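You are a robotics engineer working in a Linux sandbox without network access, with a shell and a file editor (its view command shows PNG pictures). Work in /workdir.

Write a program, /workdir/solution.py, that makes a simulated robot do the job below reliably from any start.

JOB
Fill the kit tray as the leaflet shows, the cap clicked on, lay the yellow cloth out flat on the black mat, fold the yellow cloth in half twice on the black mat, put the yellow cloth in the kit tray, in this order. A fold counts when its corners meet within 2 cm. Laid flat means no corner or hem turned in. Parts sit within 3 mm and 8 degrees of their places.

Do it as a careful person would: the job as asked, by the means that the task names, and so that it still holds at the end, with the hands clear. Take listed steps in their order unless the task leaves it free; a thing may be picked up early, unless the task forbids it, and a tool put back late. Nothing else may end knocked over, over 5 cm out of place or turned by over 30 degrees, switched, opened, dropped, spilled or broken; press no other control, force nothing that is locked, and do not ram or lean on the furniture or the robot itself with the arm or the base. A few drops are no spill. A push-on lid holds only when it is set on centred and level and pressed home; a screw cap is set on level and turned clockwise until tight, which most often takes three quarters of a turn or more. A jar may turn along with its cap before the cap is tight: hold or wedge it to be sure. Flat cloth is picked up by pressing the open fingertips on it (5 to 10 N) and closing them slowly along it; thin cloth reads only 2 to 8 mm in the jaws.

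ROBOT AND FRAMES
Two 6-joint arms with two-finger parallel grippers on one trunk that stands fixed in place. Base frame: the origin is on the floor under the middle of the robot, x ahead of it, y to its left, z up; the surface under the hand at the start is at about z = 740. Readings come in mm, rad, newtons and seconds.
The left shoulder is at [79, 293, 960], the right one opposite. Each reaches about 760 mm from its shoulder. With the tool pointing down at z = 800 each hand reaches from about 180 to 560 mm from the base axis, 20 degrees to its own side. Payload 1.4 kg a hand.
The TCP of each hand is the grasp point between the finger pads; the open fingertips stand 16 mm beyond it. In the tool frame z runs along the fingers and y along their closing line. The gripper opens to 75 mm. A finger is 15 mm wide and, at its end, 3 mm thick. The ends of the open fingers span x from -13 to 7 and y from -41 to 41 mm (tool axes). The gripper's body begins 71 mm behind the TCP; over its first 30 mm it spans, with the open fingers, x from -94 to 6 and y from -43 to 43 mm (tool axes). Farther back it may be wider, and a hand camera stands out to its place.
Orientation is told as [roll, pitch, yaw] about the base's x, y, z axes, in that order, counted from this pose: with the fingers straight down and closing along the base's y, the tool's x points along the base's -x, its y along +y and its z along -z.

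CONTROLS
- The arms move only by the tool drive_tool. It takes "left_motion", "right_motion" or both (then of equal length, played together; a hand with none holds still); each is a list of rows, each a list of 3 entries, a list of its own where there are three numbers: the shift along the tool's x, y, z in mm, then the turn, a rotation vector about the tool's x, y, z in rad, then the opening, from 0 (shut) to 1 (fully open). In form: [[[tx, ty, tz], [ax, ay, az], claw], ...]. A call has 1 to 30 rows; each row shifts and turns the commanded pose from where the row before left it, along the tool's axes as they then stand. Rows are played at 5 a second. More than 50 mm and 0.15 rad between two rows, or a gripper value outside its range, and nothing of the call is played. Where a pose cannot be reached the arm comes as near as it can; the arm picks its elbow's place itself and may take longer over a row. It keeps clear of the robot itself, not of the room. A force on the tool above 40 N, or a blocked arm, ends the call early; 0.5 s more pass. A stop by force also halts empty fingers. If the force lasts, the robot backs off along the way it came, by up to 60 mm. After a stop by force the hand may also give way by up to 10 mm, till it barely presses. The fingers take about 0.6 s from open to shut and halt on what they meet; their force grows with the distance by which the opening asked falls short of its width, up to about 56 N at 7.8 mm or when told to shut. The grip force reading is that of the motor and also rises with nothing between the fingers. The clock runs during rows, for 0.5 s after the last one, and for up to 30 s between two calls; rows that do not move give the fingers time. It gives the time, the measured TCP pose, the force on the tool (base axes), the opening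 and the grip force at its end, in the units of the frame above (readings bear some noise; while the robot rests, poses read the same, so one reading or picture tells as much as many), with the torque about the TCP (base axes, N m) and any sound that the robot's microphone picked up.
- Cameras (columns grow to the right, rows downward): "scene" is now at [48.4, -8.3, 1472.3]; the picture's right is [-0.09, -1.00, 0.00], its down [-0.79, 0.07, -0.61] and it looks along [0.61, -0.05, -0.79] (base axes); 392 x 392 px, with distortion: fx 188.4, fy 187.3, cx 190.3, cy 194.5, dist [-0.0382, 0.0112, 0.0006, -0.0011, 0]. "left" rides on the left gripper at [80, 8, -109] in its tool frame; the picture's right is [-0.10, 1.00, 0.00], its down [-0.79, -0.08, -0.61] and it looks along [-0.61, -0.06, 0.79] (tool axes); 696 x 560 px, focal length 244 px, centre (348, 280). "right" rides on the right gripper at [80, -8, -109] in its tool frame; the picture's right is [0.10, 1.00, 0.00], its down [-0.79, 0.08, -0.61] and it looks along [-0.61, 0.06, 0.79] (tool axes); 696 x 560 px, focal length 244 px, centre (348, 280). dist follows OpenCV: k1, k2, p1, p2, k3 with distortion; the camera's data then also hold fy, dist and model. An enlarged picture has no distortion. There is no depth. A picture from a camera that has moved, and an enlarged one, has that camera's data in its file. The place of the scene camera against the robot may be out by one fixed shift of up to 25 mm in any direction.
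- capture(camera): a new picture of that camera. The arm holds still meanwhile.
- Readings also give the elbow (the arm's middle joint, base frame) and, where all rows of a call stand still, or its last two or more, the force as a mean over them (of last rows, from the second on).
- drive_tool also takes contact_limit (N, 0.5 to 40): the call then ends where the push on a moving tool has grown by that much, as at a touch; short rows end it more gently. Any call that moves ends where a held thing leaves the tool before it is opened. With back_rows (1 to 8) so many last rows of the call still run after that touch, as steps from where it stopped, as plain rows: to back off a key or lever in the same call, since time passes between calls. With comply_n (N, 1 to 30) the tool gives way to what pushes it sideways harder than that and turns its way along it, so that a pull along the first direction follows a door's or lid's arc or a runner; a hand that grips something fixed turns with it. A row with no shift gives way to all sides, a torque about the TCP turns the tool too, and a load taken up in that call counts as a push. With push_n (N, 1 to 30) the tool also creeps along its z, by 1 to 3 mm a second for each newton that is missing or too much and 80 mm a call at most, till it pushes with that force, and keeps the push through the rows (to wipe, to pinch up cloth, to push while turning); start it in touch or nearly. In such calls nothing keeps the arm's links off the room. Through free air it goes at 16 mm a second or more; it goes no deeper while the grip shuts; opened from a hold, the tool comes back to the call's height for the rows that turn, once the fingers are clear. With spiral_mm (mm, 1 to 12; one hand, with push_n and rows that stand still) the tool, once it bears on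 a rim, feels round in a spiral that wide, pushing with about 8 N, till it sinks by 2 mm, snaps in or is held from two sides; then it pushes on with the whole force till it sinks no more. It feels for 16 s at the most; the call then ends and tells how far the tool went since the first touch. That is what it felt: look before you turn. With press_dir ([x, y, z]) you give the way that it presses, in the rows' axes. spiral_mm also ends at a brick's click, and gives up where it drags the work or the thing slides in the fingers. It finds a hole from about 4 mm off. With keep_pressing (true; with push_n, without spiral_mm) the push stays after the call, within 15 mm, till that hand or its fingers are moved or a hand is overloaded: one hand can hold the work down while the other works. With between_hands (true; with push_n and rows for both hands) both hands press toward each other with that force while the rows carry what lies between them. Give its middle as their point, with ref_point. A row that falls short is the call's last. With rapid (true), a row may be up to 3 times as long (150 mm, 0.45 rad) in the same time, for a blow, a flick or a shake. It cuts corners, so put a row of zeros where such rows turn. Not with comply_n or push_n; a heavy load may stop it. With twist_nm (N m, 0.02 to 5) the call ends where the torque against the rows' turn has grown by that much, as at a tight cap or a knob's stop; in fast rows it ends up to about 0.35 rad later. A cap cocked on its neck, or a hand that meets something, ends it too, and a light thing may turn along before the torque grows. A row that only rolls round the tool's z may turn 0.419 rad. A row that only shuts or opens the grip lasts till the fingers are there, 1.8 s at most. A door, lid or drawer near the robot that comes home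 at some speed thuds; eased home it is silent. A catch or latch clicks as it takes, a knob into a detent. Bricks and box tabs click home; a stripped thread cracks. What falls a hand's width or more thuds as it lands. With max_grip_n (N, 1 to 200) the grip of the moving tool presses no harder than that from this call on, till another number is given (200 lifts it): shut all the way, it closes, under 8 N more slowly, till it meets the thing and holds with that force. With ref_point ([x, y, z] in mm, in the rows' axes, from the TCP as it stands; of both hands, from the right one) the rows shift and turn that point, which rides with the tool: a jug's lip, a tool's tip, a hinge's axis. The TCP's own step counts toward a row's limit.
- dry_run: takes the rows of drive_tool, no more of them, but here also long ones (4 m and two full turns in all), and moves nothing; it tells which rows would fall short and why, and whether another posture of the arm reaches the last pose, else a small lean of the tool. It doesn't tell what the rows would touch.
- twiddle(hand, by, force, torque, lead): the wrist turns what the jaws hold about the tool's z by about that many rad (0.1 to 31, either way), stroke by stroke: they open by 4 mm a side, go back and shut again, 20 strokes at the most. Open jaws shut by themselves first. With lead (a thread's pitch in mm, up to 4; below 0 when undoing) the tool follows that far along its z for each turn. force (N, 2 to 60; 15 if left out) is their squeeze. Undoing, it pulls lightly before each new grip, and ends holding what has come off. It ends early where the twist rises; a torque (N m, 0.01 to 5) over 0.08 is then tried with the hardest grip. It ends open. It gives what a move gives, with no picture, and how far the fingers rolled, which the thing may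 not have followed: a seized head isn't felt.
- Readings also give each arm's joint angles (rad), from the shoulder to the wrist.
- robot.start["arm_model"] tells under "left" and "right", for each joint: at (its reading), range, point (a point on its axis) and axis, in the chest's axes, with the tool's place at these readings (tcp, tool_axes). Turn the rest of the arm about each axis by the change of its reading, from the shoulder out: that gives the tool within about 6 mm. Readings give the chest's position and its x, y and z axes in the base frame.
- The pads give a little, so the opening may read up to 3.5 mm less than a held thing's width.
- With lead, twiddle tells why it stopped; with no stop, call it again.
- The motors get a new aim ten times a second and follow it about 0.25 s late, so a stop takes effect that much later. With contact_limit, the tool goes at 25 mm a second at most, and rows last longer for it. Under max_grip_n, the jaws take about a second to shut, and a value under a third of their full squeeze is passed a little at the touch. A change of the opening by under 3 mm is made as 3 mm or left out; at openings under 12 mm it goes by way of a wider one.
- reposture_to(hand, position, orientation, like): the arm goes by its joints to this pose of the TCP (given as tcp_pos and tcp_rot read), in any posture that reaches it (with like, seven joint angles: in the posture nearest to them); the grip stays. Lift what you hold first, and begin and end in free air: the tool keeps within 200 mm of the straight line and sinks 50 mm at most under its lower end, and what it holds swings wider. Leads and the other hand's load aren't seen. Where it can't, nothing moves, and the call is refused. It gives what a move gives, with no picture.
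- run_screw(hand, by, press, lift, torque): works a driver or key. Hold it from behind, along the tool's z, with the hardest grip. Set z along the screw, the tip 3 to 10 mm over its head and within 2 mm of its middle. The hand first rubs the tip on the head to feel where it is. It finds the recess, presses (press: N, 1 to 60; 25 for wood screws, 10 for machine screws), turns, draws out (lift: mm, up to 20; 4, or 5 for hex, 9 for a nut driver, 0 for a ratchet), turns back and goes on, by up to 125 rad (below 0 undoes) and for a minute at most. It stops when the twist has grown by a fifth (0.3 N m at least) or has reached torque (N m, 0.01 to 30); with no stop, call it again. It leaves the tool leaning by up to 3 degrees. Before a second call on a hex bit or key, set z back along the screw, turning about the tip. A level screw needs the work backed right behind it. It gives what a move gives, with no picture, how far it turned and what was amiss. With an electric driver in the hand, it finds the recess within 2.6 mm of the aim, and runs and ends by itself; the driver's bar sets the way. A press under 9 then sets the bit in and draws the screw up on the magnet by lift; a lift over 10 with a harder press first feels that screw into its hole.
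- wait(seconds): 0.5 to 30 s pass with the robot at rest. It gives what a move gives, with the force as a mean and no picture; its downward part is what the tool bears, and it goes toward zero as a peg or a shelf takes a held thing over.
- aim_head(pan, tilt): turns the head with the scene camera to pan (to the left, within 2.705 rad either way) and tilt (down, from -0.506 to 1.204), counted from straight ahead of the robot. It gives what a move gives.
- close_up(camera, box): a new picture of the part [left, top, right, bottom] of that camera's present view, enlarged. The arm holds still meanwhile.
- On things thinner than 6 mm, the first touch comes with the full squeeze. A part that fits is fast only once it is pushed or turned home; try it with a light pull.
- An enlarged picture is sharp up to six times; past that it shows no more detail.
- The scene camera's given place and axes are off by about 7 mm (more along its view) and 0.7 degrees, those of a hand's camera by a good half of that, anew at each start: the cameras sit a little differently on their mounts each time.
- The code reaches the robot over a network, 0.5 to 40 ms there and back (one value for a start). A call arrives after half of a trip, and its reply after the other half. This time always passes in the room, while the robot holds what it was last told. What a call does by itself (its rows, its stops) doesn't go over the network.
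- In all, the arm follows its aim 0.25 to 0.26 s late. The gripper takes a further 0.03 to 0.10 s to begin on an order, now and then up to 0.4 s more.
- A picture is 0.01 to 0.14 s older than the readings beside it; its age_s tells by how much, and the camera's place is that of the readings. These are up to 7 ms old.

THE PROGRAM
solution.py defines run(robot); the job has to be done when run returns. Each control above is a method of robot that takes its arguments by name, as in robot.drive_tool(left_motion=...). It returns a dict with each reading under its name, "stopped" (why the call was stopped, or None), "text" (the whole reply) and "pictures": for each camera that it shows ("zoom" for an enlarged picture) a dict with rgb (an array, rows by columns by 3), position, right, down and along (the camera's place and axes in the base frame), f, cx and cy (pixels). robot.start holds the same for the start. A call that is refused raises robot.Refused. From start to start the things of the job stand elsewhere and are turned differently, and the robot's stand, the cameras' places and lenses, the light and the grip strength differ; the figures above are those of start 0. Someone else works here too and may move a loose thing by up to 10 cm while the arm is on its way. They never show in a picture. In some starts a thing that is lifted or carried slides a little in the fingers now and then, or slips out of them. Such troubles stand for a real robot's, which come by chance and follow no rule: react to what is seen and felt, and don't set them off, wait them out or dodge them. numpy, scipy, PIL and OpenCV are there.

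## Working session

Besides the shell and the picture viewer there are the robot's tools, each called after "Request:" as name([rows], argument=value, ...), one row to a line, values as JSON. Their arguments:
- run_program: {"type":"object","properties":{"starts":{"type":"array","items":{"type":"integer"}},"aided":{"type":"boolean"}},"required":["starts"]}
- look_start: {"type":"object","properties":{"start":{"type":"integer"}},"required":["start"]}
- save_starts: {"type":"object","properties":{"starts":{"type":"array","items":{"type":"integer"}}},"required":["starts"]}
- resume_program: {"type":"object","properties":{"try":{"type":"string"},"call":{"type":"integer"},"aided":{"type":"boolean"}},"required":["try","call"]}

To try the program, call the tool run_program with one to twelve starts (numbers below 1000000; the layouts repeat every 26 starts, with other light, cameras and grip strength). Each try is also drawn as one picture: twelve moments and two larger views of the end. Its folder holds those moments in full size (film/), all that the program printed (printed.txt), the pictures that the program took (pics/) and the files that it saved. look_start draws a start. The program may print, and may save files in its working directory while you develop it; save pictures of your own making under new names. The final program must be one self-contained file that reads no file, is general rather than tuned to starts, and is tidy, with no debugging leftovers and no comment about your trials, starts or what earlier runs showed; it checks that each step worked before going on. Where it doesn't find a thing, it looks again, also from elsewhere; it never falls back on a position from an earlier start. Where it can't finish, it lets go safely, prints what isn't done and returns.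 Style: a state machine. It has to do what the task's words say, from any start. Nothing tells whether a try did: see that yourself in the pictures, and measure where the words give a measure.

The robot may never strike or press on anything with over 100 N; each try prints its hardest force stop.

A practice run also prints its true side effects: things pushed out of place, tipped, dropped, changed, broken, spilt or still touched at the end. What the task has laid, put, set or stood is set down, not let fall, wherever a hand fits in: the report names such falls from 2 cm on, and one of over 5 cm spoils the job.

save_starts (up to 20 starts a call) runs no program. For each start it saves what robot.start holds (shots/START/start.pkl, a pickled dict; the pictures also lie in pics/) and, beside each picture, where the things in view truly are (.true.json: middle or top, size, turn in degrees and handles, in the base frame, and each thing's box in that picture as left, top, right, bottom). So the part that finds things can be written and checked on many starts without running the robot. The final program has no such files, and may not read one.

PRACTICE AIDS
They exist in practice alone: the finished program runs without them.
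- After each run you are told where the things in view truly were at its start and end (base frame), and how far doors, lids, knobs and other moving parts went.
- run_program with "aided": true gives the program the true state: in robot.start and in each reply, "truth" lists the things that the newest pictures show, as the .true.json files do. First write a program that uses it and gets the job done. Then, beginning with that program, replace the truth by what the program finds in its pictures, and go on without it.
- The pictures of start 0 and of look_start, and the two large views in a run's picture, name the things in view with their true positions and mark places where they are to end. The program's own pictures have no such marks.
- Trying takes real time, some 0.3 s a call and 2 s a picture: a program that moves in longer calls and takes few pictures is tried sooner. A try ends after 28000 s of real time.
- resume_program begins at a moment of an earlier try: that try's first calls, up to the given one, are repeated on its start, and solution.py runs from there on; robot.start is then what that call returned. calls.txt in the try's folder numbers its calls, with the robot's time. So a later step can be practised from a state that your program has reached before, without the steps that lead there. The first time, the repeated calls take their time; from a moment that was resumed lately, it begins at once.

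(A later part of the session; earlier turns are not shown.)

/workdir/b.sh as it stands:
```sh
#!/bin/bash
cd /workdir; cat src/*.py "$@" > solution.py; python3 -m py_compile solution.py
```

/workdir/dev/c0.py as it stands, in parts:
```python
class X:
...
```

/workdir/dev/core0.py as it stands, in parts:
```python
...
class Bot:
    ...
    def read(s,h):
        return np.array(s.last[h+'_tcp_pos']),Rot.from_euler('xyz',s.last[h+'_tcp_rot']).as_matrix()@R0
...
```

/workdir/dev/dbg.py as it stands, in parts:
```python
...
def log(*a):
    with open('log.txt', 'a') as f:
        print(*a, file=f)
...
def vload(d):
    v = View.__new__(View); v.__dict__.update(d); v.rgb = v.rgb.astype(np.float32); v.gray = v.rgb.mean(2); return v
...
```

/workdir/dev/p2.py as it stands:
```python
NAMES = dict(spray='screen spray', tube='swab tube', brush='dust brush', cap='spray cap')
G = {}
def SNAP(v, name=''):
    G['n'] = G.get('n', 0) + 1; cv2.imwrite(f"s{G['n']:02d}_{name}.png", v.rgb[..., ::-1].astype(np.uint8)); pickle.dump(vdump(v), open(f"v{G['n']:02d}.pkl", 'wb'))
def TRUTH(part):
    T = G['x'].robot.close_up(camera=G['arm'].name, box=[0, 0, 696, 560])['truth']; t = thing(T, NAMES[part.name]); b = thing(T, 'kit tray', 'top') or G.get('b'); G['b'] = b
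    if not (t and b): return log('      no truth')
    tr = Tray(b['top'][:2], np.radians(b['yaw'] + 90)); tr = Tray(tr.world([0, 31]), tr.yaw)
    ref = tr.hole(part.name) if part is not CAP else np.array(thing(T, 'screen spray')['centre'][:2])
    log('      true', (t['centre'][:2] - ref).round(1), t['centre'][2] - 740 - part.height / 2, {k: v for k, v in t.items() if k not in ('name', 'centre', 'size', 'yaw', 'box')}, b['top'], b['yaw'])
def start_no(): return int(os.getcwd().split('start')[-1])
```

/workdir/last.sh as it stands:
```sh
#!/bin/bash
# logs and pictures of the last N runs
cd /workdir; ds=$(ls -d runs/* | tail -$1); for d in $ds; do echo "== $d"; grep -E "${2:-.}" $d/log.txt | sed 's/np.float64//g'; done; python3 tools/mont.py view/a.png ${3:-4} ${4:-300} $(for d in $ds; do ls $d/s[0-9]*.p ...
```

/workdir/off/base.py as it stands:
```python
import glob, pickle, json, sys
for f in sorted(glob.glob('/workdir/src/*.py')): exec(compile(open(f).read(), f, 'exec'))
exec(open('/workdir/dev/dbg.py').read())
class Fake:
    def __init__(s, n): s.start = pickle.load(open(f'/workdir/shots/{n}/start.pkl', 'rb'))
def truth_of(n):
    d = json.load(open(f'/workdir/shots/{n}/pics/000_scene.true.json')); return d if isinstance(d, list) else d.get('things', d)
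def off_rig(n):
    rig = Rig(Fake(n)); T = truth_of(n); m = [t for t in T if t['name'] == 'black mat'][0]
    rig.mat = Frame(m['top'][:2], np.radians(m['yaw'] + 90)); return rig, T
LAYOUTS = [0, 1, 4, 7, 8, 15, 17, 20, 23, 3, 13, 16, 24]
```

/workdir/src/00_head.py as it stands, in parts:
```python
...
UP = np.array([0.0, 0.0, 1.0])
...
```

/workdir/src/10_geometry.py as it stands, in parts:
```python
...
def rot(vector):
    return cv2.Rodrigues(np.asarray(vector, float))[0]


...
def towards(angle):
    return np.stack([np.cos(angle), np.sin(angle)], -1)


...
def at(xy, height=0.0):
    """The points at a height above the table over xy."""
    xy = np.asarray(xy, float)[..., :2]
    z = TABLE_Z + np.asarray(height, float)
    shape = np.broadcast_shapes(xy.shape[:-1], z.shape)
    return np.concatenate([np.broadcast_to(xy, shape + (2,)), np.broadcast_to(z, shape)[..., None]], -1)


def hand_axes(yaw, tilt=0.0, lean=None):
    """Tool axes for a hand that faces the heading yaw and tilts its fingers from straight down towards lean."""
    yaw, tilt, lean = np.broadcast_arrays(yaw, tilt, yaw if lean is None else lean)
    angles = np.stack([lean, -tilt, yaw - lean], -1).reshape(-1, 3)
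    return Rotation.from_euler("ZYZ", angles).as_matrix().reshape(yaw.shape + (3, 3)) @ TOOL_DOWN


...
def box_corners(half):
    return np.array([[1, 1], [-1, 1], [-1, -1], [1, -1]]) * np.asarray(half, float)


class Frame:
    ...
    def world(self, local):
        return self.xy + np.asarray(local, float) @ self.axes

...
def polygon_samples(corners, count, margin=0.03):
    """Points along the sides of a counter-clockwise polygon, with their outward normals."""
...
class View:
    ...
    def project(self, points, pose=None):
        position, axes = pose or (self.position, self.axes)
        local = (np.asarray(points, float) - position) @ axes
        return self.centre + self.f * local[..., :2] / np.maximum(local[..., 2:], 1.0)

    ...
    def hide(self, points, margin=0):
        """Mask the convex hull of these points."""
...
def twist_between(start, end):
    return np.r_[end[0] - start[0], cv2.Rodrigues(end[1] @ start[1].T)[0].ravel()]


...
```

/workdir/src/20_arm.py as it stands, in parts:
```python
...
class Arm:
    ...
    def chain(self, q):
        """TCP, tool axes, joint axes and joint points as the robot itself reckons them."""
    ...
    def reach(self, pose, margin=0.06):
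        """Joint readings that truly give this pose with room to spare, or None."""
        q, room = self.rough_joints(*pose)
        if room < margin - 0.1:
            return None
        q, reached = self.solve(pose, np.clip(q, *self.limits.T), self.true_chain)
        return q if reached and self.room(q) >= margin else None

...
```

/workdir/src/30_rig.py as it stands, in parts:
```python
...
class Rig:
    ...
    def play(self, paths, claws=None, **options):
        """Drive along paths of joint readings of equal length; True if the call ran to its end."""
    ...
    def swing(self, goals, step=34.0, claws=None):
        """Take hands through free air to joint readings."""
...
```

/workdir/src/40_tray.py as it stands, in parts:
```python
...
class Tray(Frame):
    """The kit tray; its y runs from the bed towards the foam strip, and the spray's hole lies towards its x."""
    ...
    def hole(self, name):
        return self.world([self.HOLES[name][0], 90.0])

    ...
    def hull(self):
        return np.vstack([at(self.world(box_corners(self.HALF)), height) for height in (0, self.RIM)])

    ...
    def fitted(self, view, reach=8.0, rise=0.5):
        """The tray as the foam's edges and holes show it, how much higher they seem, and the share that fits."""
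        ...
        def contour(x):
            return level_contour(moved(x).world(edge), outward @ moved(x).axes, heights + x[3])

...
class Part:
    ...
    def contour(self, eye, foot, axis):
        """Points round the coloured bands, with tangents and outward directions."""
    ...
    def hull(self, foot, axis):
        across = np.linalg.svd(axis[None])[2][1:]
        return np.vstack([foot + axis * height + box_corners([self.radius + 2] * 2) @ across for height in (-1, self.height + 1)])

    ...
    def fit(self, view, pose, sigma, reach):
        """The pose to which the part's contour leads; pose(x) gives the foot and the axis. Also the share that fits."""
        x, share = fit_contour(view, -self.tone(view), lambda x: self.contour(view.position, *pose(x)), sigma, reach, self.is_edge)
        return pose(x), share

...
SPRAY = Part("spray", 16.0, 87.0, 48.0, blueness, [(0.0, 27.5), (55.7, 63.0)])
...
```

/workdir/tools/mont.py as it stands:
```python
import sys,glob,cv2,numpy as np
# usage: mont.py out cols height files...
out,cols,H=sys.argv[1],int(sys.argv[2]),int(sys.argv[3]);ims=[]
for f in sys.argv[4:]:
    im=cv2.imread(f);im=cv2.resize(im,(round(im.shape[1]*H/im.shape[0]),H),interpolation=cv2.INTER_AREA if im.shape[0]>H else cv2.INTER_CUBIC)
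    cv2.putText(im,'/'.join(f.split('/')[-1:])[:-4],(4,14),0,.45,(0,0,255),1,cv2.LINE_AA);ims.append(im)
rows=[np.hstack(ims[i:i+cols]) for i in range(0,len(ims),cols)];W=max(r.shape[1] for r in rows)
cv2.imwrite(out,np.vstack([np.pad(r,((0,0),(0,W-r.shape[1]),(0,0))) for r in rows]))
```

```bash
cd /workdir; ./last.sh 1 . 4 330
```

```text
== runs/118_start14
True True [] 1
spray relay right inf tilt 0.5 [460. -12. 740.] cpu 1.0
   sight spray [ 2.3 -1.8  0.1]
   gap 31.1 miss [-2.1 -0.4 -6.2]
   in hand [7.1 0.2 0.2] [-0.   2.6  0. ] 0.86
  done True
      true [-137. -310.] 0.5 {'tilt': 0, 'foot_top_z': [740.0, 827.0]} [545.0, 154.0, 744.0] -90.0
spray direct left 0.51 tilt 0.5 [596. 300. 744.] cpu 0.0
   sight spray [-1.2 -3.4  0. ]
   gap 30.5 miss [ 0.8 -0.4  0.7]
   in hand [ 5.3 -0.7 -2.1] [ 0.1  2.1 -0. ] 0.54
   hole [2.7 6.2] -0.8 0.61
   above [1.7 0.3 7.9]
      true [1. 2.] 34.5 {'tilt': 1, 'foot_top_z': [774.0, 862.0]} [545.0, 154.0, 744.0] -90.0
   in hand [ 0.6 -0.1 -2. ] [ 0.1  1.3 -0. ] 0.75
   hole [3.1 5.5] -0.0 0.7
   above [-2.2 -0.1  1.2]
      true [-2.  4.] 27.5 {'tilt': 2, 'foot_top_z': [767.0, 856.0]} [545.0, 154.0, 744.0] -90.0
   entering [ 0.5  0.5 -1.2] [ 1.7 -1.8  5.7]
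   felt [ 2.8  1.8 -5. ] [-5.  -3.   9.2]
   in [ 3.6  3.6 -5.6] [-9.1 -1.  13.6]
  done True
      true [-4.7 -6.8] 17.5 {'tilt': 16, 'foot_top_z': [753.0, 849.0]} [526.0, 148.0, 744.0] -88.0
tube direct left 0.74 tilt 0.8 [484. 299. 744.] cpu 0.0
   sight tube [-0.3 -2.   0.2]
   gap 25.0 miss [-0.3 -0.4 -0.1]
   in hand [-2.3 -0.3 -0.3] [ 0.1 -8.4 -0.1] 0.6
   hole [ 0. -0.] -2.1 0.44
  done False
      true [18.7  2.1] 43.0 {'tilt': 4, 'foot_top_z': [782.0, 850.0]} [526.0, 148.0, 744.0] -88.0
brush direct left 1.27 tilt 1.0 [538. 299. 744.] cpu 0.0
   sight brush [-0.1 -6.8 -0.1]
   gap 19.8 miss [0.3 0.5 1. ]
   in hand [-3.1 -0.6  0.6] [-0. -3.  0.] 0.98
   hole [ 8.8 -1.8] -0.4 0.69
   above [-0.3 -0.6  5.5]
      true [25.2  0.2] 33.0 {'tilt': 0, 'foot_top_z': [773.0, 846.0]} [526.0, 148.0, 744.0] -88.0
   in hand [ 0.4 -0.1 -0.5] [ 0.   0.3 -0.1] 0.96
   hole [-19.2  -3.3] -0.4 0.76
   above [ 0.4 -0.5  3.1]
      true [-2.8  1.2] 31.0 {'tilt': 1, 'foot_top_z': [770.0, 843.0]} [526.0, 148.0, 744.0] -88.0
   entering [ 2.3  0.2 -6.9] [ 0.4 -0.5  1.5]
   in [  2.7   0.3 -23.8] [-3.8  0.6  3. ]
  done True
      true [1.2 1.2] 4.0 {'tilt': 0, 'foot_top_z': [744.0, 816.0]} [525.0, 148.0, 744.0] -88.0
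```

View /workdir/view/a.png

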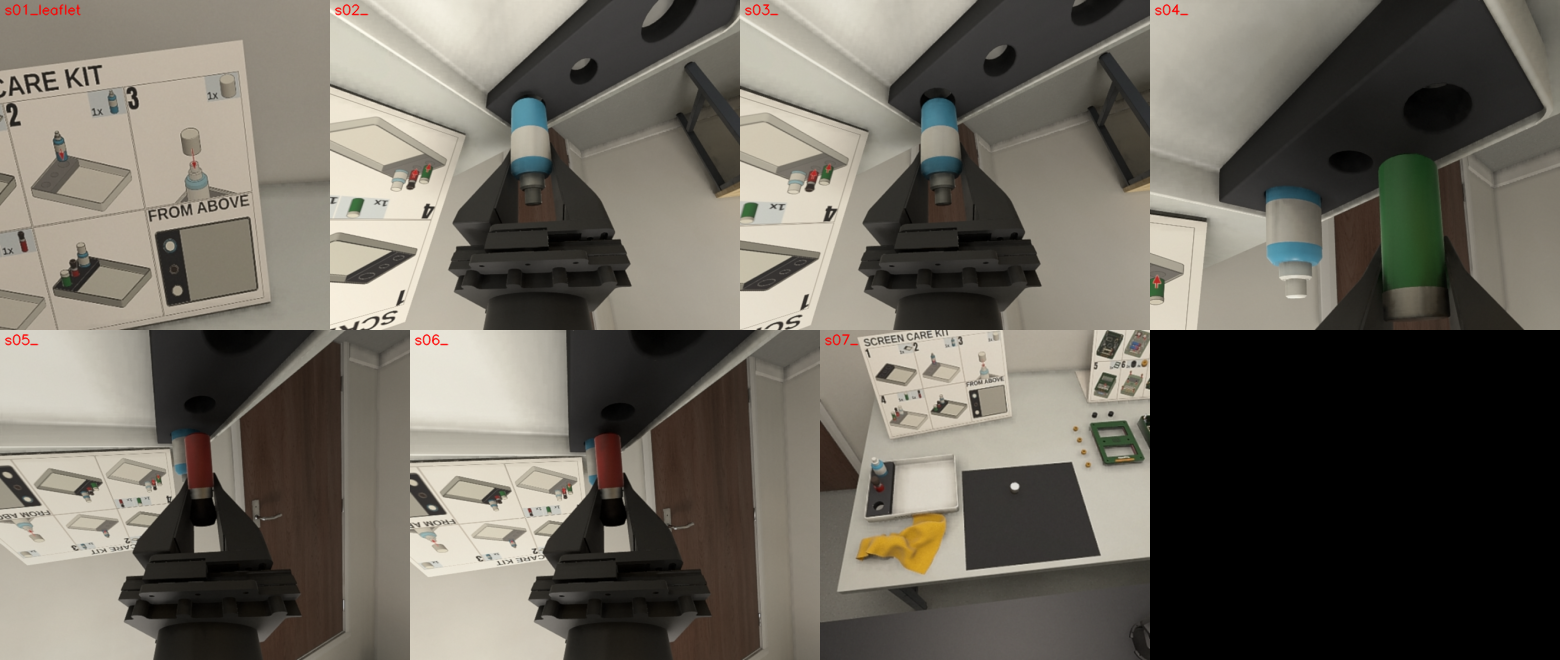

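```bash
cd /workdir; cat > off/ov.py <<'E'
exec(open('/workdir/off/base.py').read())
def draw(im, v, pts, k, col):
    for p in v.project(pts): cv2.circle(im, tuple(np.rint((p + .5) * k * 16 - 8).astype(int)), 20, col, -1, cv2.LINE_AA, 4)
def tray_pts(t, v, dz):
    edge, _ = polygon_samples([0, 90] + box_corners([90, 30]), 24, 0.02)
    for x, r in Tray.HOLES.values(): edge = np.vstack([edge, [x, 90] + r * towards(np.arange(24) * np.pi / 12)])
    return at(t.world(edge), Tray.FOAM + dz)
if __name__ == '__main__':
    ims = []
    for f, P, p0, t0 in (('v02', SPRAY, [599, 305, 780], [545, 210]), ('v03', SPRAY, [599, 305, 772], [545, 210])):
        v = vload(pickle.load(open(f'/workdir/runs/118_start14/{f}.pkl', 'rb'))); k = 3
        pose, sh = P.fit(v, lambda x: (np.array(p0) + x[:3], rot(np.r_[x[3:], 0]) @ UP), [6, 6, 6, .1, .1], 6); print(pose, sh)
        v.hide(P.hull(*pose)); t, dz, sh = Tray([543, 214], 0).fitted(v, 8, 3); print(t.hole('spray'), dz, sh, v.f, v.position)
        im = cv2.resize((v.rgb[..., ::-1] / 255) ** .6 * 255, None, fx=k, fy=k, interpolation=cv2.INTER_CUBIC).clip(0, 255).astype(np.uint8)
        draw(im, v, tray_pts(t, v, dz), k, (0, 255, 255)); draw(im, v, P.contour(v.position, *pose)[0], k, (0, 0, 255)); ims.append(im[:1000, 700:2000])
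    cv2.imwrite('/workdir/view/a.png', ims[1])
E
python3 off/ov.py
```

```text
(array([593.51, 293.65, 784.35]), array([-0.  ,  0.02,  1.  ])) 0.6140350877192983
[598.76 306.3 ] -1.7266370450368254 0.6323529411764706 243.9 [528.37 212.98 885.57]
(array([599.71, 303.71, 778.16]), array([-0.02,  0.03,  1.  ])) 0.8214285714285714
[599.54 305.1 ] -0.03813802325888237 0.7049180327868853 243.9 [533.39 220.75 873.42]
```

View /workdir/view/a.png

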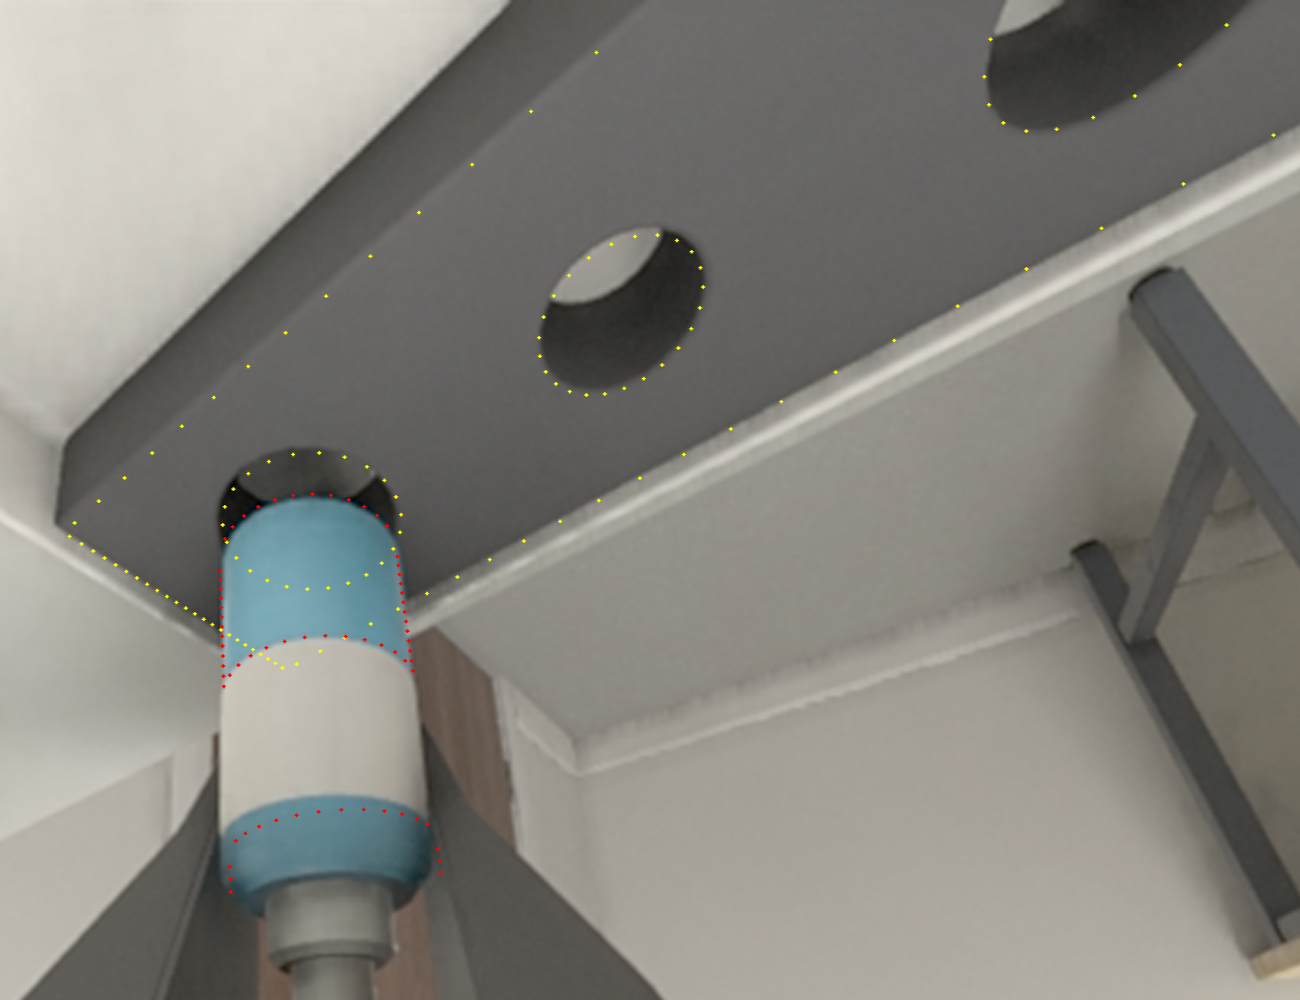

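```bash
cd /workdir; sed -n '17,28p;44,62p' runs/118_start14/spy.txt | cut -c1-420
```

```text
17 75.9 drive_tool {'right_motion': 5}  right joints allow a turn about the tool's z of: [1.745, -2.269] [[636.6, -217.2, 799.5], 54.0, [-9.7, -1.4, 1.0]]
18 76.8 drive_tool {'right_motion': 2}  right joints allow a turn about the tool's z of: [1.745, -2.269] [[643.5, -218.7, 787.5], 54.0, [-8.2, -0.4, 0.1]]
19 77.6 drive_tool {'right_motion': 1}  right joints allow a turn about the tool's z of: [1.745, -2.269] [[644.7, -219.7, 786.8], 54.0, [-5.3, -0.5, 0.5]]
20 78.3 drive_tool {'right_motion': 1}  right joints allow a turn about the tool's z of: [1.745, -2.269] [[643.2, -219.6, 782.4], 54.0, [1.6, 0.1, 0.1]]
21 79.0 drive_tool {'right_motion': 1}  right joints allow a turn about the tool's z of: [1.745, -2.269] [[642.4, -219.8, 777.1], 54.0, [5.0, 1.2, -1.2]]
22 79.8 drive_tool {'right_motion': 1}  right joints allow a turn about the tool's z of: [1.745, -2.269] [[641.6, -220.0, 779.2], 54.0, [4.0, 1.6, -1.5]]
23 83.3 drive_tool {'right_motion': 7, 'max_grip_n': 18}  right joints allow a turn about the tool's z of: [1.745, -2.269] [[644.1, -220.3, 787.3], 31.1, [7.6, 1.3, 0.4]]
24 84.7 drive_tool {'right_motion': 4}  right joints allow a turn about the tool's z of: [1.745, -2.269] [[642.2, -220.4, 806.9], 31.1, [-10.0, -2.4, -1.8]]
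25 89.2 drive_tool {'right_motion': 19}  right joints allow a turn about the tool's z of: [2.269, -1.92] [[458.6, -34.6, 799.9], 31.1, [0.3, 0.4, 2.0]]
26 None close_up {'camera': 'right', 'box': [196, 166, 481, 396]}   []
27 90.2 drive_tool {'right_motion': 2}  right joints allow a turn about the tool's z of: [2.269, -1.92] [[462.0, -32.3, 787.6], 31.1, [-3.3, -1.3, 2.1]]
28 91.0 drive_tool {'right_motion': 1}  right joints allow a turn about the tool's z of: [2.269, -1.92] [[462.0, -32.2, 787.7], 31.1, [-4.3, -2.7, 1.0]]
44 124.1 drive_tool {'left_motion': 4}  left joints allow a turn about the tool's z of: [0.698, -0.873] [[604.5, 285.5, 818.1], 30.5, [-1.2, -0.4, 0.9]]
45 124.9 drive_tool {'left_motion': 1}  left joints allow a turn about the tool's z of: [0.873, -0.873] [[605.7, 286.5, 816.5], 30.5, [1.2, -0.2, 0.1]]
46 125.6 drive_tool {'left_motion': 1}  left joints allow a turn about the tool's z of: [0.698, -0.873] [[605.1, 287.1, 814.4], 30.5, [-5.9, 0.4, -0.5]]
47 126.3 drive_tool {'left_motion': 1}  left joints allow a turn about the tool's z of: [0.698, -0.873] [[604.3, 286.7, 816.4], 30.5, [-9.6, 1.2, -1.1]]
48 127.2 drive_tool {'left_motion': 1}  left joints allow a turn about the tool's z of: [0.698, -0.873] [[607.9, 286.2, 822.2], 30.5, [11.3, -1.8, -1.0]]
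49 None close_up {'camera': 'left', 'box': [0, 0, 696, 560]}   []
50 None close_up {'camera': 'left', 'box': [0, 0, 696, 560]}   []
51 128.1 drive_tool {'left_motion': 1}  left joints allow a turn about the tool's z of: [0.873, -0.873] [[607.0, 285.7, 814.2], 30.5, [9.4, -0.9, -0.4]]
52 128.8 drive_tool {'left_motion': 1}  left joints allow a turn about the tool's z of: [1.047, -0.873] [[607.1, 286.0, 813.9], 30.5, [1.5, 0.3, -0.9]]
53 129.6 drive_tool {'left_motion': 1}  left joints allow a turn about the tool's z of: [0.873, -0.873] [[607.0, 286.0, 814.1], 30.5, [0.3, 0.7, -1.5]]
54 130.3 drive_tool {'left_motion': 1}  left joints allow a turn about the tool's z of: [0.873, -0.873] [[606.1, 285.5, 815.7], 30.5, [8.3, -1.2, -1.8]]
55 131.0 drive_tool {'left_motion': 1}  left joints allow a turn about the tool's z of: [0.873, -0.873] [[605.0, 285.5, 815.0], 30.5, [1.9, -0.7, -1.4]]
56 None close_up {'camera': 'left', 'box': [0, 0, 696, 560]}   []
57 132.4 drive_tool {'left_motion': 4}  left joints allow a turn about the tool's z of: [1.047, -0.873] [[607.3, 286.0, 812.6], 30.5, [1.7, -1.8, 5.7]]
58 149.3 drive_tool {'left_motion': 3, 'push_n': 6, 'spiral_mm': 4}  left joints allow a turn about the tool's z of: [3.142, -0.873] | the left tool went since the first touch: [-0.9, -3.1, -2.3] [[606.4, 286.5, 809.1], 30.2, [-5.0, -3.0, 9.2]]
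59 151.1 drive_tool {'left_motion': 6}  left joints allow a turn about the tool's z of: [3.316, -0.873] [[610.2, 289.7, 808.2], 30.2, [-9.1, -1.0, 13.6]]
60 152.6 drive_tool {'left_motion': 4, 'max_grip_n': 200}  left joints allow a turn about the tool's z of: [3.316, -0.873] [[606.8, 291.6, 786.0], 52.2, [-4.7, -0.6, 8.6]]
61 154.4 drive_tool {'left_motion': 6}  left joints allow a turn about the tool's z of: [3.316, -0.873] [[573.9, 269.4, 809.2], 52.2, [2.7, 0.2, -1.9]]
62 None close_up {'camera': 'left', 'box': [0, 0, 696, 560]}   []
```

```bash
cd /workdir; cat > dev/e3.py <<'E'
@guard
def run(robot):
    x = X(robot, f'/workdir/runs/115_start{start_no()}/state.pkl'); rig = x.rig; a = rig.left
    q0 = a.reach((at([590, 280], 130), hand_axes(0, .5))); rig.swing({a: q0}); log('friction', a.friction * 1000, 'lead', a.lead * 1000, 'q', (a.q - q0) * 1000)
    def cmd(d, rows=1):
        a.aim = q0; a.lead = np.array(d, float) / 1000; rig.play({a: [q0] * rows}); return np.r_[(a.q - q0) * 1000].round(1)
    d0 = a.lead * 1000
    for k in range(3): log('hold', cmd(d0))
    for s in (3, 6, 9, 12, 14, 16, 18, 20, 22, 18, 12, 6, 0, -3, -6, -9, -12, -14, -16, -18, -20):
        log(s, cmd([s * .5, s, s * .7, s * .7, s * .7, s * .7]), cmd([s * .5, s, s * .7, s * .7, s * .7, s * .7]), cmd([s * .5, s, s * .7, s * .7, s * .7, s * .7], 10))
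E
./b.sh dev/dbg.py dev/c0.py dev/p2.py dev/e3.py
```

```text
(no output)
```

Request:
resume_program(try="115_start14", call=51, aided=true)

```text
start 14: the program ran to its end; ended at 157 s after 69 calls; force stops 0; side effects: none; picture: runs/119_start14/film.png
truly, at the start (base frame, mm): screen spray middle [640.0, -219.0, 784.0], turned -47.0 degrees; dust brush middle [585.0, -173.0, 776.0], turned 101.0 degrees; swab tube middle [591.0, -88.0, 773.0], turned 122.0 degrees; spray cap middle [489.0, -113.0, 753.0], turned 57.0 degrees; yellow cloth middle [362.0, 198.0, 759.0], its own corners [[320.0, 298.0, 741.0], [368.0, 220.0, 741.0], [449.0, 172.0, 757.0], [278.0, 156.0, 741.0]], 30% lying open; black mat top [422.0, -135.0, 740.0], turned -90.0 degrees; kit tray top [545.0, 154.0, 744.0], turned -90.0 degrees; kit tray middle [545.0, 185.0, 755.0], turned -90.0 degrees; thumb nut middle [555.0, -355.0, 745.0], turned -90.0 degrees; thumb nut middle [607.0, -355.0, 745.0], turned -90.0 degrees; face plate middle [635.0, -470.0, 755.0], turned -90.0 degrees; panel rest middle [635.0, -470.0, 746.0], turned -90.0 degrees
truly, at the end (base frame, mm): screen spray middle [640.0, -219.0, 784.0], turned -47.0 degrees; dust brush middle [585.0, -173.0, 776.0], turned 101.0 degrees; swab tube middle [591.0, -88.0, 773.0], turned 122.0 degrees; spray cap middle [489.0, -113.0, 753.0], turned 57.0 degrees; yellow cloth middle [362.0, 198.0, 759.0], its own corners [[320.0, 298.0, 741.0], [368.0, 220.0, 741.0], [449.0, 172.0, 757.0], [278.0, 156.0, 741.0]], 30% lying open; black mat top [422.0, -135.0, 740.0], turned -90.0 degrees; kit tray top [545.0, 154.0, 744.0], turned -90.0 degrees; kit tray middle [545.0, 185.0, 755.0],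 turned -90.0 degrees; care kit leaflet middle [855.0, 77.0, 873.0], turned -81.0 degrees
```

```bash
cd /workdir; cat $(ls -d runs/* | tail -1)/log.txt
```

```text
friction [2.75 8.46 6.92 6.8  7.53 6.07] lead [ 2.76  7.76 -7.08 -5.71  7.29  6.  ] q [ 0.07 -4.68 -1.02  7.28 -1.62 -0.43]
hold [ 1.3 -5.5 -0.4  7.5 -1.   0.7]
hold [ 1.3 -5.1 -1.2  7.8 -1.   0.6]
hold [ 1.3 -5.1 -1.2  7.8 -1.   0.6]
3 [ 0.1 -6.7  3.3  3.6 -4.4 -2.2] [ 0.3 -6.7  3.2  3.7 -3.3 -0.3] [ 0.3 -6.7  3.2  3.7 -3.3 -0.3]
6 [ 1.2 -5.9  9.3 -0.8 -2.2 -1.1] [ 1.2 -5.8  9.5 -1.2 -2.2 -1.1] [ 1.1 -4.1  6.8  1.9 -2.5 -1. ]
9 [ 2.8 -5.  10.4  4.2 -0.6  4.4] [ 2.7 -2.5  6.5  8.1  2.   4.5] [ 2.7 -2.9  7.5  7.4  2.   4.5]
12 [ 3.1 -2.2 11.8  7.6  1.9  4.4] [ 3.1 -2.1 12.   7.3  1.9  4.4] [ 3.3 -2.4 13.2  6.3  2.   4.6]
14 [ 3.3 -1.7 13.2  5.6  2.   4.6] [ 3.3 -1.7 13.2  5.6  2.   4.6] [ 2.9 -0.5 11.9  7.6  0.5  4.4]
16 [ 7.6  1.8 14.3  9.6 11.7  9. ] [ 6.9  2.  13.2 10.5 11.4  8.5] [ 7.1  2.1 13.4 10.2 11.5  8.6]
18 [ 7.1  3.2 13.  12.2 10.   8.9] [ 7.2  2.7 13.7 11.2 11.6  9.7] [ 7.   3.2 13.  12.2 10.4  9.6]
20 [ 7.6  3.2 18.5  9.1 11.9  9.5] [ 7.7  3.3 18.7  8.8 11.5  8.7] [ 7.8  3.1 19.9  7.7 11.5  8.7]
22 [ 8.3  4.4 17.8 10.5 11.4  9.3] [ 8.3  4.3 17.5 10.9 11.4  9.3] [ 8.5  3.7 19.5  9.6 11.5  9.6]
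18 [ 7.4  5.9 15.1 13.7 10.7  8.7] [ 7.4  5.6 16.4 12.7 10.7  8.7] [ 7.4  5.7 16.6 12.4 10.7  8.7]
12 [ 7.   6.4 11.5  7.6 10.9  9.4] [ 6.6  5.3 14.3  3.9 11.1  8.9] [ 6.5  6.9 11.4  7.2 10.7  9. ]
6 [ 3.7  5.9 11.   6.4  9.2  7.2] [ 5.2  4.9 13.1  5.4  9.8  8.5] [ 5.1  5.3 12.   6.   9.8  8.4]
0 [2.2 5.2 2.6 5.3 1.6 2.4] [2.4 5.5 1.9 2.5 0.2 2.3] [2.2 5.5 1.9 2.4 0.1 2.1]
-3 [ 1.6  3.4  5.6 -3.   0.9  2.2] [ 1.5  3.4  5.6 -3.1  0.4  1.2] [ 1.   4.   3.7 -1.8  0.6  1.6]
-6 [ 2.1  4.3 -8.1  1.5  0.9  2.8] [ 1.   2.2 -3.3 -3.2  0.7  1.6] [ 1.   2.2 -3.3 -3.2  0.7  1.6]
-9 [-0.1  1.3 -1.8 -5.9 -2.4 -4.7] [-0.7  3.4 -5.9 -3.9 -2.7 -5.3] [-1.   3.2 -6.1 -3.6 -2.8 -5.5]
-12 [-1.6  0.7 -5.6 -9.5 -1.  -5. ] [ -1.6   0.4  -4.2 -10.5  -1.   -5. ] [ -1.8   0.3  -4.4 -10.2  -1.   -5.1]
-14 [ -2.3  -1.4  -1.6 -12.3  -0.2  -4. ] [ -2.3  -1.4  -1.9 -12.   -0.2  -4. ] [ -2.5  -0.9  -2.3 -12.   -0.3  -4.1]
-16 [ -4.4  -0.5 -13.5  -3.7 -11.   -7.6] [ -5.5  -0.2 -13.8  -3.6  -9.5  -6.9] [ -5.7  -0.4 -14.3  -2.9  -9.6  -7. ]
-18 [ -6.1  -4.7 -12.  -10.   -9.5  -6.4] [ -6.1  -4.7 -12.  -10.   -9.5  -6.4] [ -6.3  -4.8 -12.2  -9.7  -9.6  -6.6]
-20 [ -6.1  -5.9 -10.5 -11.4  -9.8  -7.4] [ -6.1  -5.9 -10.5 -11.4  -9.8  -7.4] [ -6.4  -5.6 -11.8 -10.4 -10.   -7.6]
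```

```bash
cd /workdir; cat > dev/e3.py <<'E'
@guard
def run(robot):
    x = X(robot, f'/workdir/runs/115_start{start_no()}/state.pkl'); rig = x.rig; a = rig.left
    q0 = a.reach((at([590, 280], 130), hand_axes(0, .5))); rig.swing({a: q0}); p0 = a.chain(q0)[:2]
    def show(s):
        log(s, (np.array(rig.reply['left_joint angles'])[a.joints] - q0).round(4) * 1000, (twist_between(p0, a.reading) * [1, 1, 1, 1000, 1000, 1000]).round(1), 'cmd', (twist_between(p0, a.command) * [1, 1, 1, 1000, 1000, 1000]).round(1), a.force)
    def cmd(d, rows=1):
        a.aim = q0; a.lead = np.array(d, float) / 1000; rig.play({a: [q0] * rows})
    for s in (0, 2, 4, 6, 8, 10, 12, 14, 16, 18, 20, 22, 24, 26, 28):
        cmd([0, s, 0, 0, 0, 0], 2); show(s)
    for s in (2, 4, 6, 8, 10, 12, 14, 16, 18, 20, 22):
        cmd([s / 2, 28, 0, 0, 0, 0], 2); show(s)
    for s in (2, 4, 6, 8, 10, 12, 14, 16, 18, 20, 22):
        cmd([11, 28, s, 0, 0, 0], 2); show(s)
E
./b.sh dev/dbg.py dev/c0.py dev/p2.py dev/e3.py
```

```text
(no output)
```

Request:
resume_program(try="115_start14", call=51, aided=true)

```text
start 14: the program ran to its end; ended at 104 s after 40 calls; force stops 0; side effects: none; picture: runs/120_start14/film.png
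truly, at the start (base frame, mm): screen spray middle [640.0, -219.0, 784.0], turned -47.0 degrees; dust brush middle [585.0, -173.0, 776.0], turned 101.0 degrees; swab tube middle [591.0, -88.0, 773.0], turned 122.0 degrees; spray cap middle [489.0, -113.0, 753.0], turned 57.0 degrees; yellow cloth middle [362.0, 198.0, 759.0], its own corners [[320.0, 298.0, 741.0], [368.0, 220.0, 741.0], [449.0, 172.0, 757.0], [278.0, 156.0, 741.0]], 30% lying open; black mat top [422.0, -135.0, 740.0], turned -90.0 degrees; kit tray top [545.0, 154.0, 744.0], turned -90.0 degrees; kit tray middle [545.0, 185.0, 755.0], turned -90.0 degrees; thumb nut middle [555.0, -355.0, 745.0], turned -90.0 degrees; thumb nut middle [607.0, -355.0, 745.0], turned -90.0 degrees; face plate middle [635.0, -470.0, 755.0], turned -90.0 degrees; panel rest middle [635.0, -470.0, 746.0], turned -90.0 degrees
truly, at the end (base frame, mm): screen spray middle [640.0, -219.0, 784.0], turned -47.0 degrees; dust brush middle [585.0, -173.0, 776.0], turned 101.0 degrees; swab tube middle [591.0, -88.0, 773.0], turned 122.0 degrees; spray cap middle [489.0, -113.0, 753.0], turned 57.0 degrees; yellow cloth middle [362.0, 198.0, 759.0], its own corners [[320.0, 298.0, 741.0], [368.0, 220.0, 741.0], [449.0, 172.0, 757.0], [278.0, 156.0, 741.0]], 30% lying open; black mat top [422.0, -135.0, 740.0], turned -90.0 degrees; kit tray top [545.0, 154.0, 744.0], turned -90.0 degrees; kit tray middle [545.0, 185.0, 755.0], turned -90.0 degrees; care kit leaflet middle [855.0, 77.0, 873.0], turned -81.0 degrees
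```

```bash
cd /workdir; cat $(ls -d runs/* | tail -1)/log.txt | sed 's/  */ /g'
```

```text
0 [ 1.3 -10.9 8.7 0.2 -0.2 4. ] [-1.1 -0.5 3. -2.5 -2.5 0.8] cmd [0. 0. 0. 0. 0. 0.] [-5.2 0.7 -0.6]
2 [ 1.3 -10.9 8.7 0.2 -0.2 4. ] [-1. -0.5 3.1 -2.5 -2.5 0.8] cmd [-0.2 0. -1. 0.2 2. -0. ] [-4.8 -0.4 0.5]
4 [ 1.3 -8.9 8.7 -0.8 -0.2 2. ] [-1.1 -0.3 2.6 -2.5 -2.5 0.8] cmd [-0.4 0. -2.1 0.3 4. -0. ] [-1.3 0.4 0.5]
6 [ 1.3 -8.9 8.7 -0.8 -0.2 2. ] [-0.9 -0.3 2.5 -2.5 -2.5 0.8] cmd [-0.6 0. -3.1 0.5 6. -0. ] [-0.5 -0.1 0.2]
8 [ 1.3 -6.9 8.7 -0.8 -0.2 2. ] [-1.1 -0.4 1.7 -2.6 -1.5 0.8] cmd [-0.7 0.1 -4.1 0.7 8. 0. ] [-4.1 0.9 -0.4]
10 [ 1.3 -6.9 8.7 -0.8 -0.2 2. ] [-1.1 -0.4 1.6 -2.6 -1.5 0.8] cmd [-0.9 0.1 -5.1 0.8 10. -0. ] [-2.5 0.4 0.4]
12 [ 1.3 -1.9 6.7 0.2 -0.2 4. ] [-1.8 -0.4 -1.6 -1.5 6.7 1.8] cmd [-1.1 0.1 -6.2 1. 12. -0. ] [-8. -0.7 -1.3]
14 [ 1.3 -1.9 6.7 0.2 -0.2 2. ] [-1.7 -0.3 -1.7 -1.5 6.7 1.8] cmd [-1.3 0.1 -7.2 1.2 13.9 0. ] [-3.8 -0.2 0.1]
16 [-0.7 0.1 6.7 0.2 -0.2 2. ] [-1.7 0.1 -1.6 -1.5 6.7 1.8] cmd [-1.5 0.1 -8.2 1.4 15.9 -0. ] [-1.8 0.9 1. ]
18 [ 1.3 0.1 9.7 -4.8 -0.2 2. ] [-1.4 -0.1 -2.1 -1.4 4.7 1.8] cmd [-1.7 0.1 -9.3 1.5 17.9 0. ] [ 0.6 -0.8 0. ]
20 [-0.7 7.1 6.7 0.2 -0.2 2. ] [-2.3 0.7 -5.2 -0.4 13.8 2.7] cmd [ -1.9 0.2 -10.3 1.7 19.9 -0. ] [-3.7 -0.6 1. ]
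22 [ 1.3 7.1 6.7 0.2 -0.2 2. ] [-2.3 -0. -5.4 -0.4 13.8 0.7] cmd [ -2.1 0.2 -11.3 1.9 21.9 -0. ] [-3.4 0.7 0.4]
24 [ 1.3 7.1 6.7 -0.8 -0.2 2. ] [-1.7 -0.2 -5.2 -0.2 10.8 2.7] cmd [ -2.3 0.2 -12.3 2. 23.9 -0. ] [ 0.3 -0.3 1.4]
26 [ 1.3 7.1 9.7 -4.8 -0.2 2. ] [-2.4 -0.1 -6.1 -0.3 11.8 1.7] cmd [ -2.6 0.2 -13.4 2.2 25.9 -0. ] [0.6 0.4 2. ]
28 [ 1.3 10.1 16.7 -6.8 -0.2 2. ] [ -3.8 -0. -10. 0.7 20.9 2.7] cmd [ -2.8 0.2 -14.4 2.4 27.9 -0. ] [-4.7 0.3 -0.2]
2 [ 1.3 10.1 16.7 -6.8 -0.2 2. ] [-3.7 -0. -9.9 0.7 20.9 2.7] cmd [ -2.8 -0.3 -14.4 2.4 27.9 -1. ] [-4.2 1.1 0.4]
4 [ 2.3 10.1 16.7 -6.8 -0.2 4. ] [ -4. -0.6 -10. 0.7 20.9 0.7] cmd [ -2.9 -0.8 -14.4 2.4 27.9 -2. ] [-5.2 1.2 0.2]
6 [ 2.3 10.1 16.7 -6.8 -0.2 4. ] [ -4. -0.6 -10. 0.7 20.9 0.7] cmd [ -2.9 -1.4 -14.4 2.4 27.9 -3. ] [-6.1 0.6 0. ]
8 [ 2.3 10.1 15.7 -6.8 -0.2 4. ] [-4. -1. -9.9 0.7 20.9 0.7] cmd [ -3. -1.9 -14.4 2.4 27.9 -4. ] [-5.5 0.1 0.3]
10 [ 2.3 10.1 15.7 -6.8 -0.2 4. ] [ -4. -1.2 -10.1 0.7 20.9 0.7] cmd [ -3. -2.4 -14.4 2.4 27.9 -5. ] [-5.9 0.5 0.3]
12 [ 2.3 10.1 15.7 -6.8 -1.2 -1. ] [ -4. -1.2 -10.1 1.7 20. -3.9] cmd [ -3. -2.9 -14.4 2.5 27.9 -6. ] [-6. 0.8 0.3]
14 [ 2.3 10.1 15.7 -6.8 -0.2 -0. ] [ -4. -1.5 -10.1 1.7 20. -3.9] cmd [ -3.1 -3.5 -14.4 2.5 27.9 -7. ] [-6.1 1. -1. ]
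16 [ 4.3 10.1 15.7 -6.8 -0.2 -0. ] [ -4. -1.5 -10.1 1.7 20. -3.9] cmd [ -3.1 -4. -14.4 2.5 27.9 -8. ] [-5. 0. -0.3]
18 [ 6.3 10.1 15.7 -6.8 -0.2 -0. ] [ -3.9 -2.5 -10. 1.7 21. -5.9] cmd [ -3.2 -4.5 -14.4 2.5 27.9 -9. ] [-6.1 -0.9 -0.4]
20 [ 6.3 10.1 15.7 -6.8 -0.2 -0. ] [ -3.9 -2.6 -10. 1.7 21. -5.9] cmd [ -3.2 -5.1 -14.4 2.5 27.9 -10. ] [-5.5 0.9 -0.2]
22 [ 8.3 12.1 15.7 -6.8 -0.2 -0. ] [ -3.9 -3.6 -10.5 1.7 21. -7.9] cmd [ -3.3 -5.6 -14.4 2.5 27.9 -11. ] [-6. 0.6 0.4]
2 [ 8.3 12.1 15.7 -6.8 -0.2 -0. ] [ -3.9 -3.7 -10.3 1.7 21. -7.9] cmd [ -3.9 -5.5 -15. 2.7 29.9 -11. ] [-0.3 0.4 0.7]
4 [ 8.3 12.1 15.7 -6.8 -0.2 -0. ] [ -3.9 -3.7 -10.4 1.7 21. -7.9] cmd [ -4.4 -5.5 -15.6 2.9 31.9 -11. ] [-1.4 0.8 0.4]
6 [ 8.3 12.1 20.7 -9.8 -0.2 -0. ] [ -4.5 -3.6 -11.7 1.5 23. -7.9] cmd [ -5. -5.4 -16.3 3.1 33.9 -11. ] [ 2.1 -0.1 1.3]
8 [ 8.3 12.1 25.7 -11.8 -0.2 -0. ] [ -6. -3.4 -13.6 3. 26.1 -7. ] cmd [ -5.6 -5.4 -16.9 3.2 35.9 -11. ] [-5.6 1.4 -0.4]
10 [ 8.3 12.1 25.7 -11.8 -0.2 -0. ] [ -5.9 -3.5 -13.5 1.2 26. -7.9] cmd [ -6.1 -5.3 -17.5 3.4 37.8 -11. ] [-1.7 1.4 0.3]
12 [ 8.3 12.1 30.7 -14.8 -0.2 -0. ] [ -6.7 -3.6 -14.9 2.8 28.1 -7. ] cmd [ -6.7 -5.3 -18.2 3.6 39.8 -11. ] [-4.7 1.3 -0.7]
14 [ 8.3 12.1 30.7 -14.8 -0.2 -0. ] [ -6.9 -3.6 -15. 2.8 29.1 -7. ] cmd [ -7.3 -5.2 -18.8 3.8 41.8 -11. ] [1.2 0.4 1.4]
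16 [ 8.3 12.1 35.7 -16.8 -0.2 -0. ] [ -7.7 -3.6 -16.2 2.6 31.1 -9. ] cmd [ -7.9 -5.2 -19.4 4. 43.8 -11. ] [0.7 0.3 0.4]
18 [ 8.3 12.1 39.7 -14.8 -0.2 -0. ] [ -9.2 -3.6 -17.8 4. 36.3 -8.1] cmd [ -8.4 -5.1 -20. 4.1 45.8 -11. ] [-5.5 0.9 0.2]
20 [ 8.3 12.1 39.7 -14.8 -0.2 -0. ] [ -9.2 -3.7 -17.7 4. 36.3 -8.1] cmd [ -9. -5. -20.7 4.3 47.8 -11. ] [0.6 2.1 0.8]
22 [ 8.3 12.1 39.7 -12.8 -0.2 -0. ] [ -9.5 -3.6 -17.8 3.8 38.2 -8.1] cmd [ -9.6 -5. -21.3 4.5 49.8 -11. ] [-1. 0.9 0.5]
```

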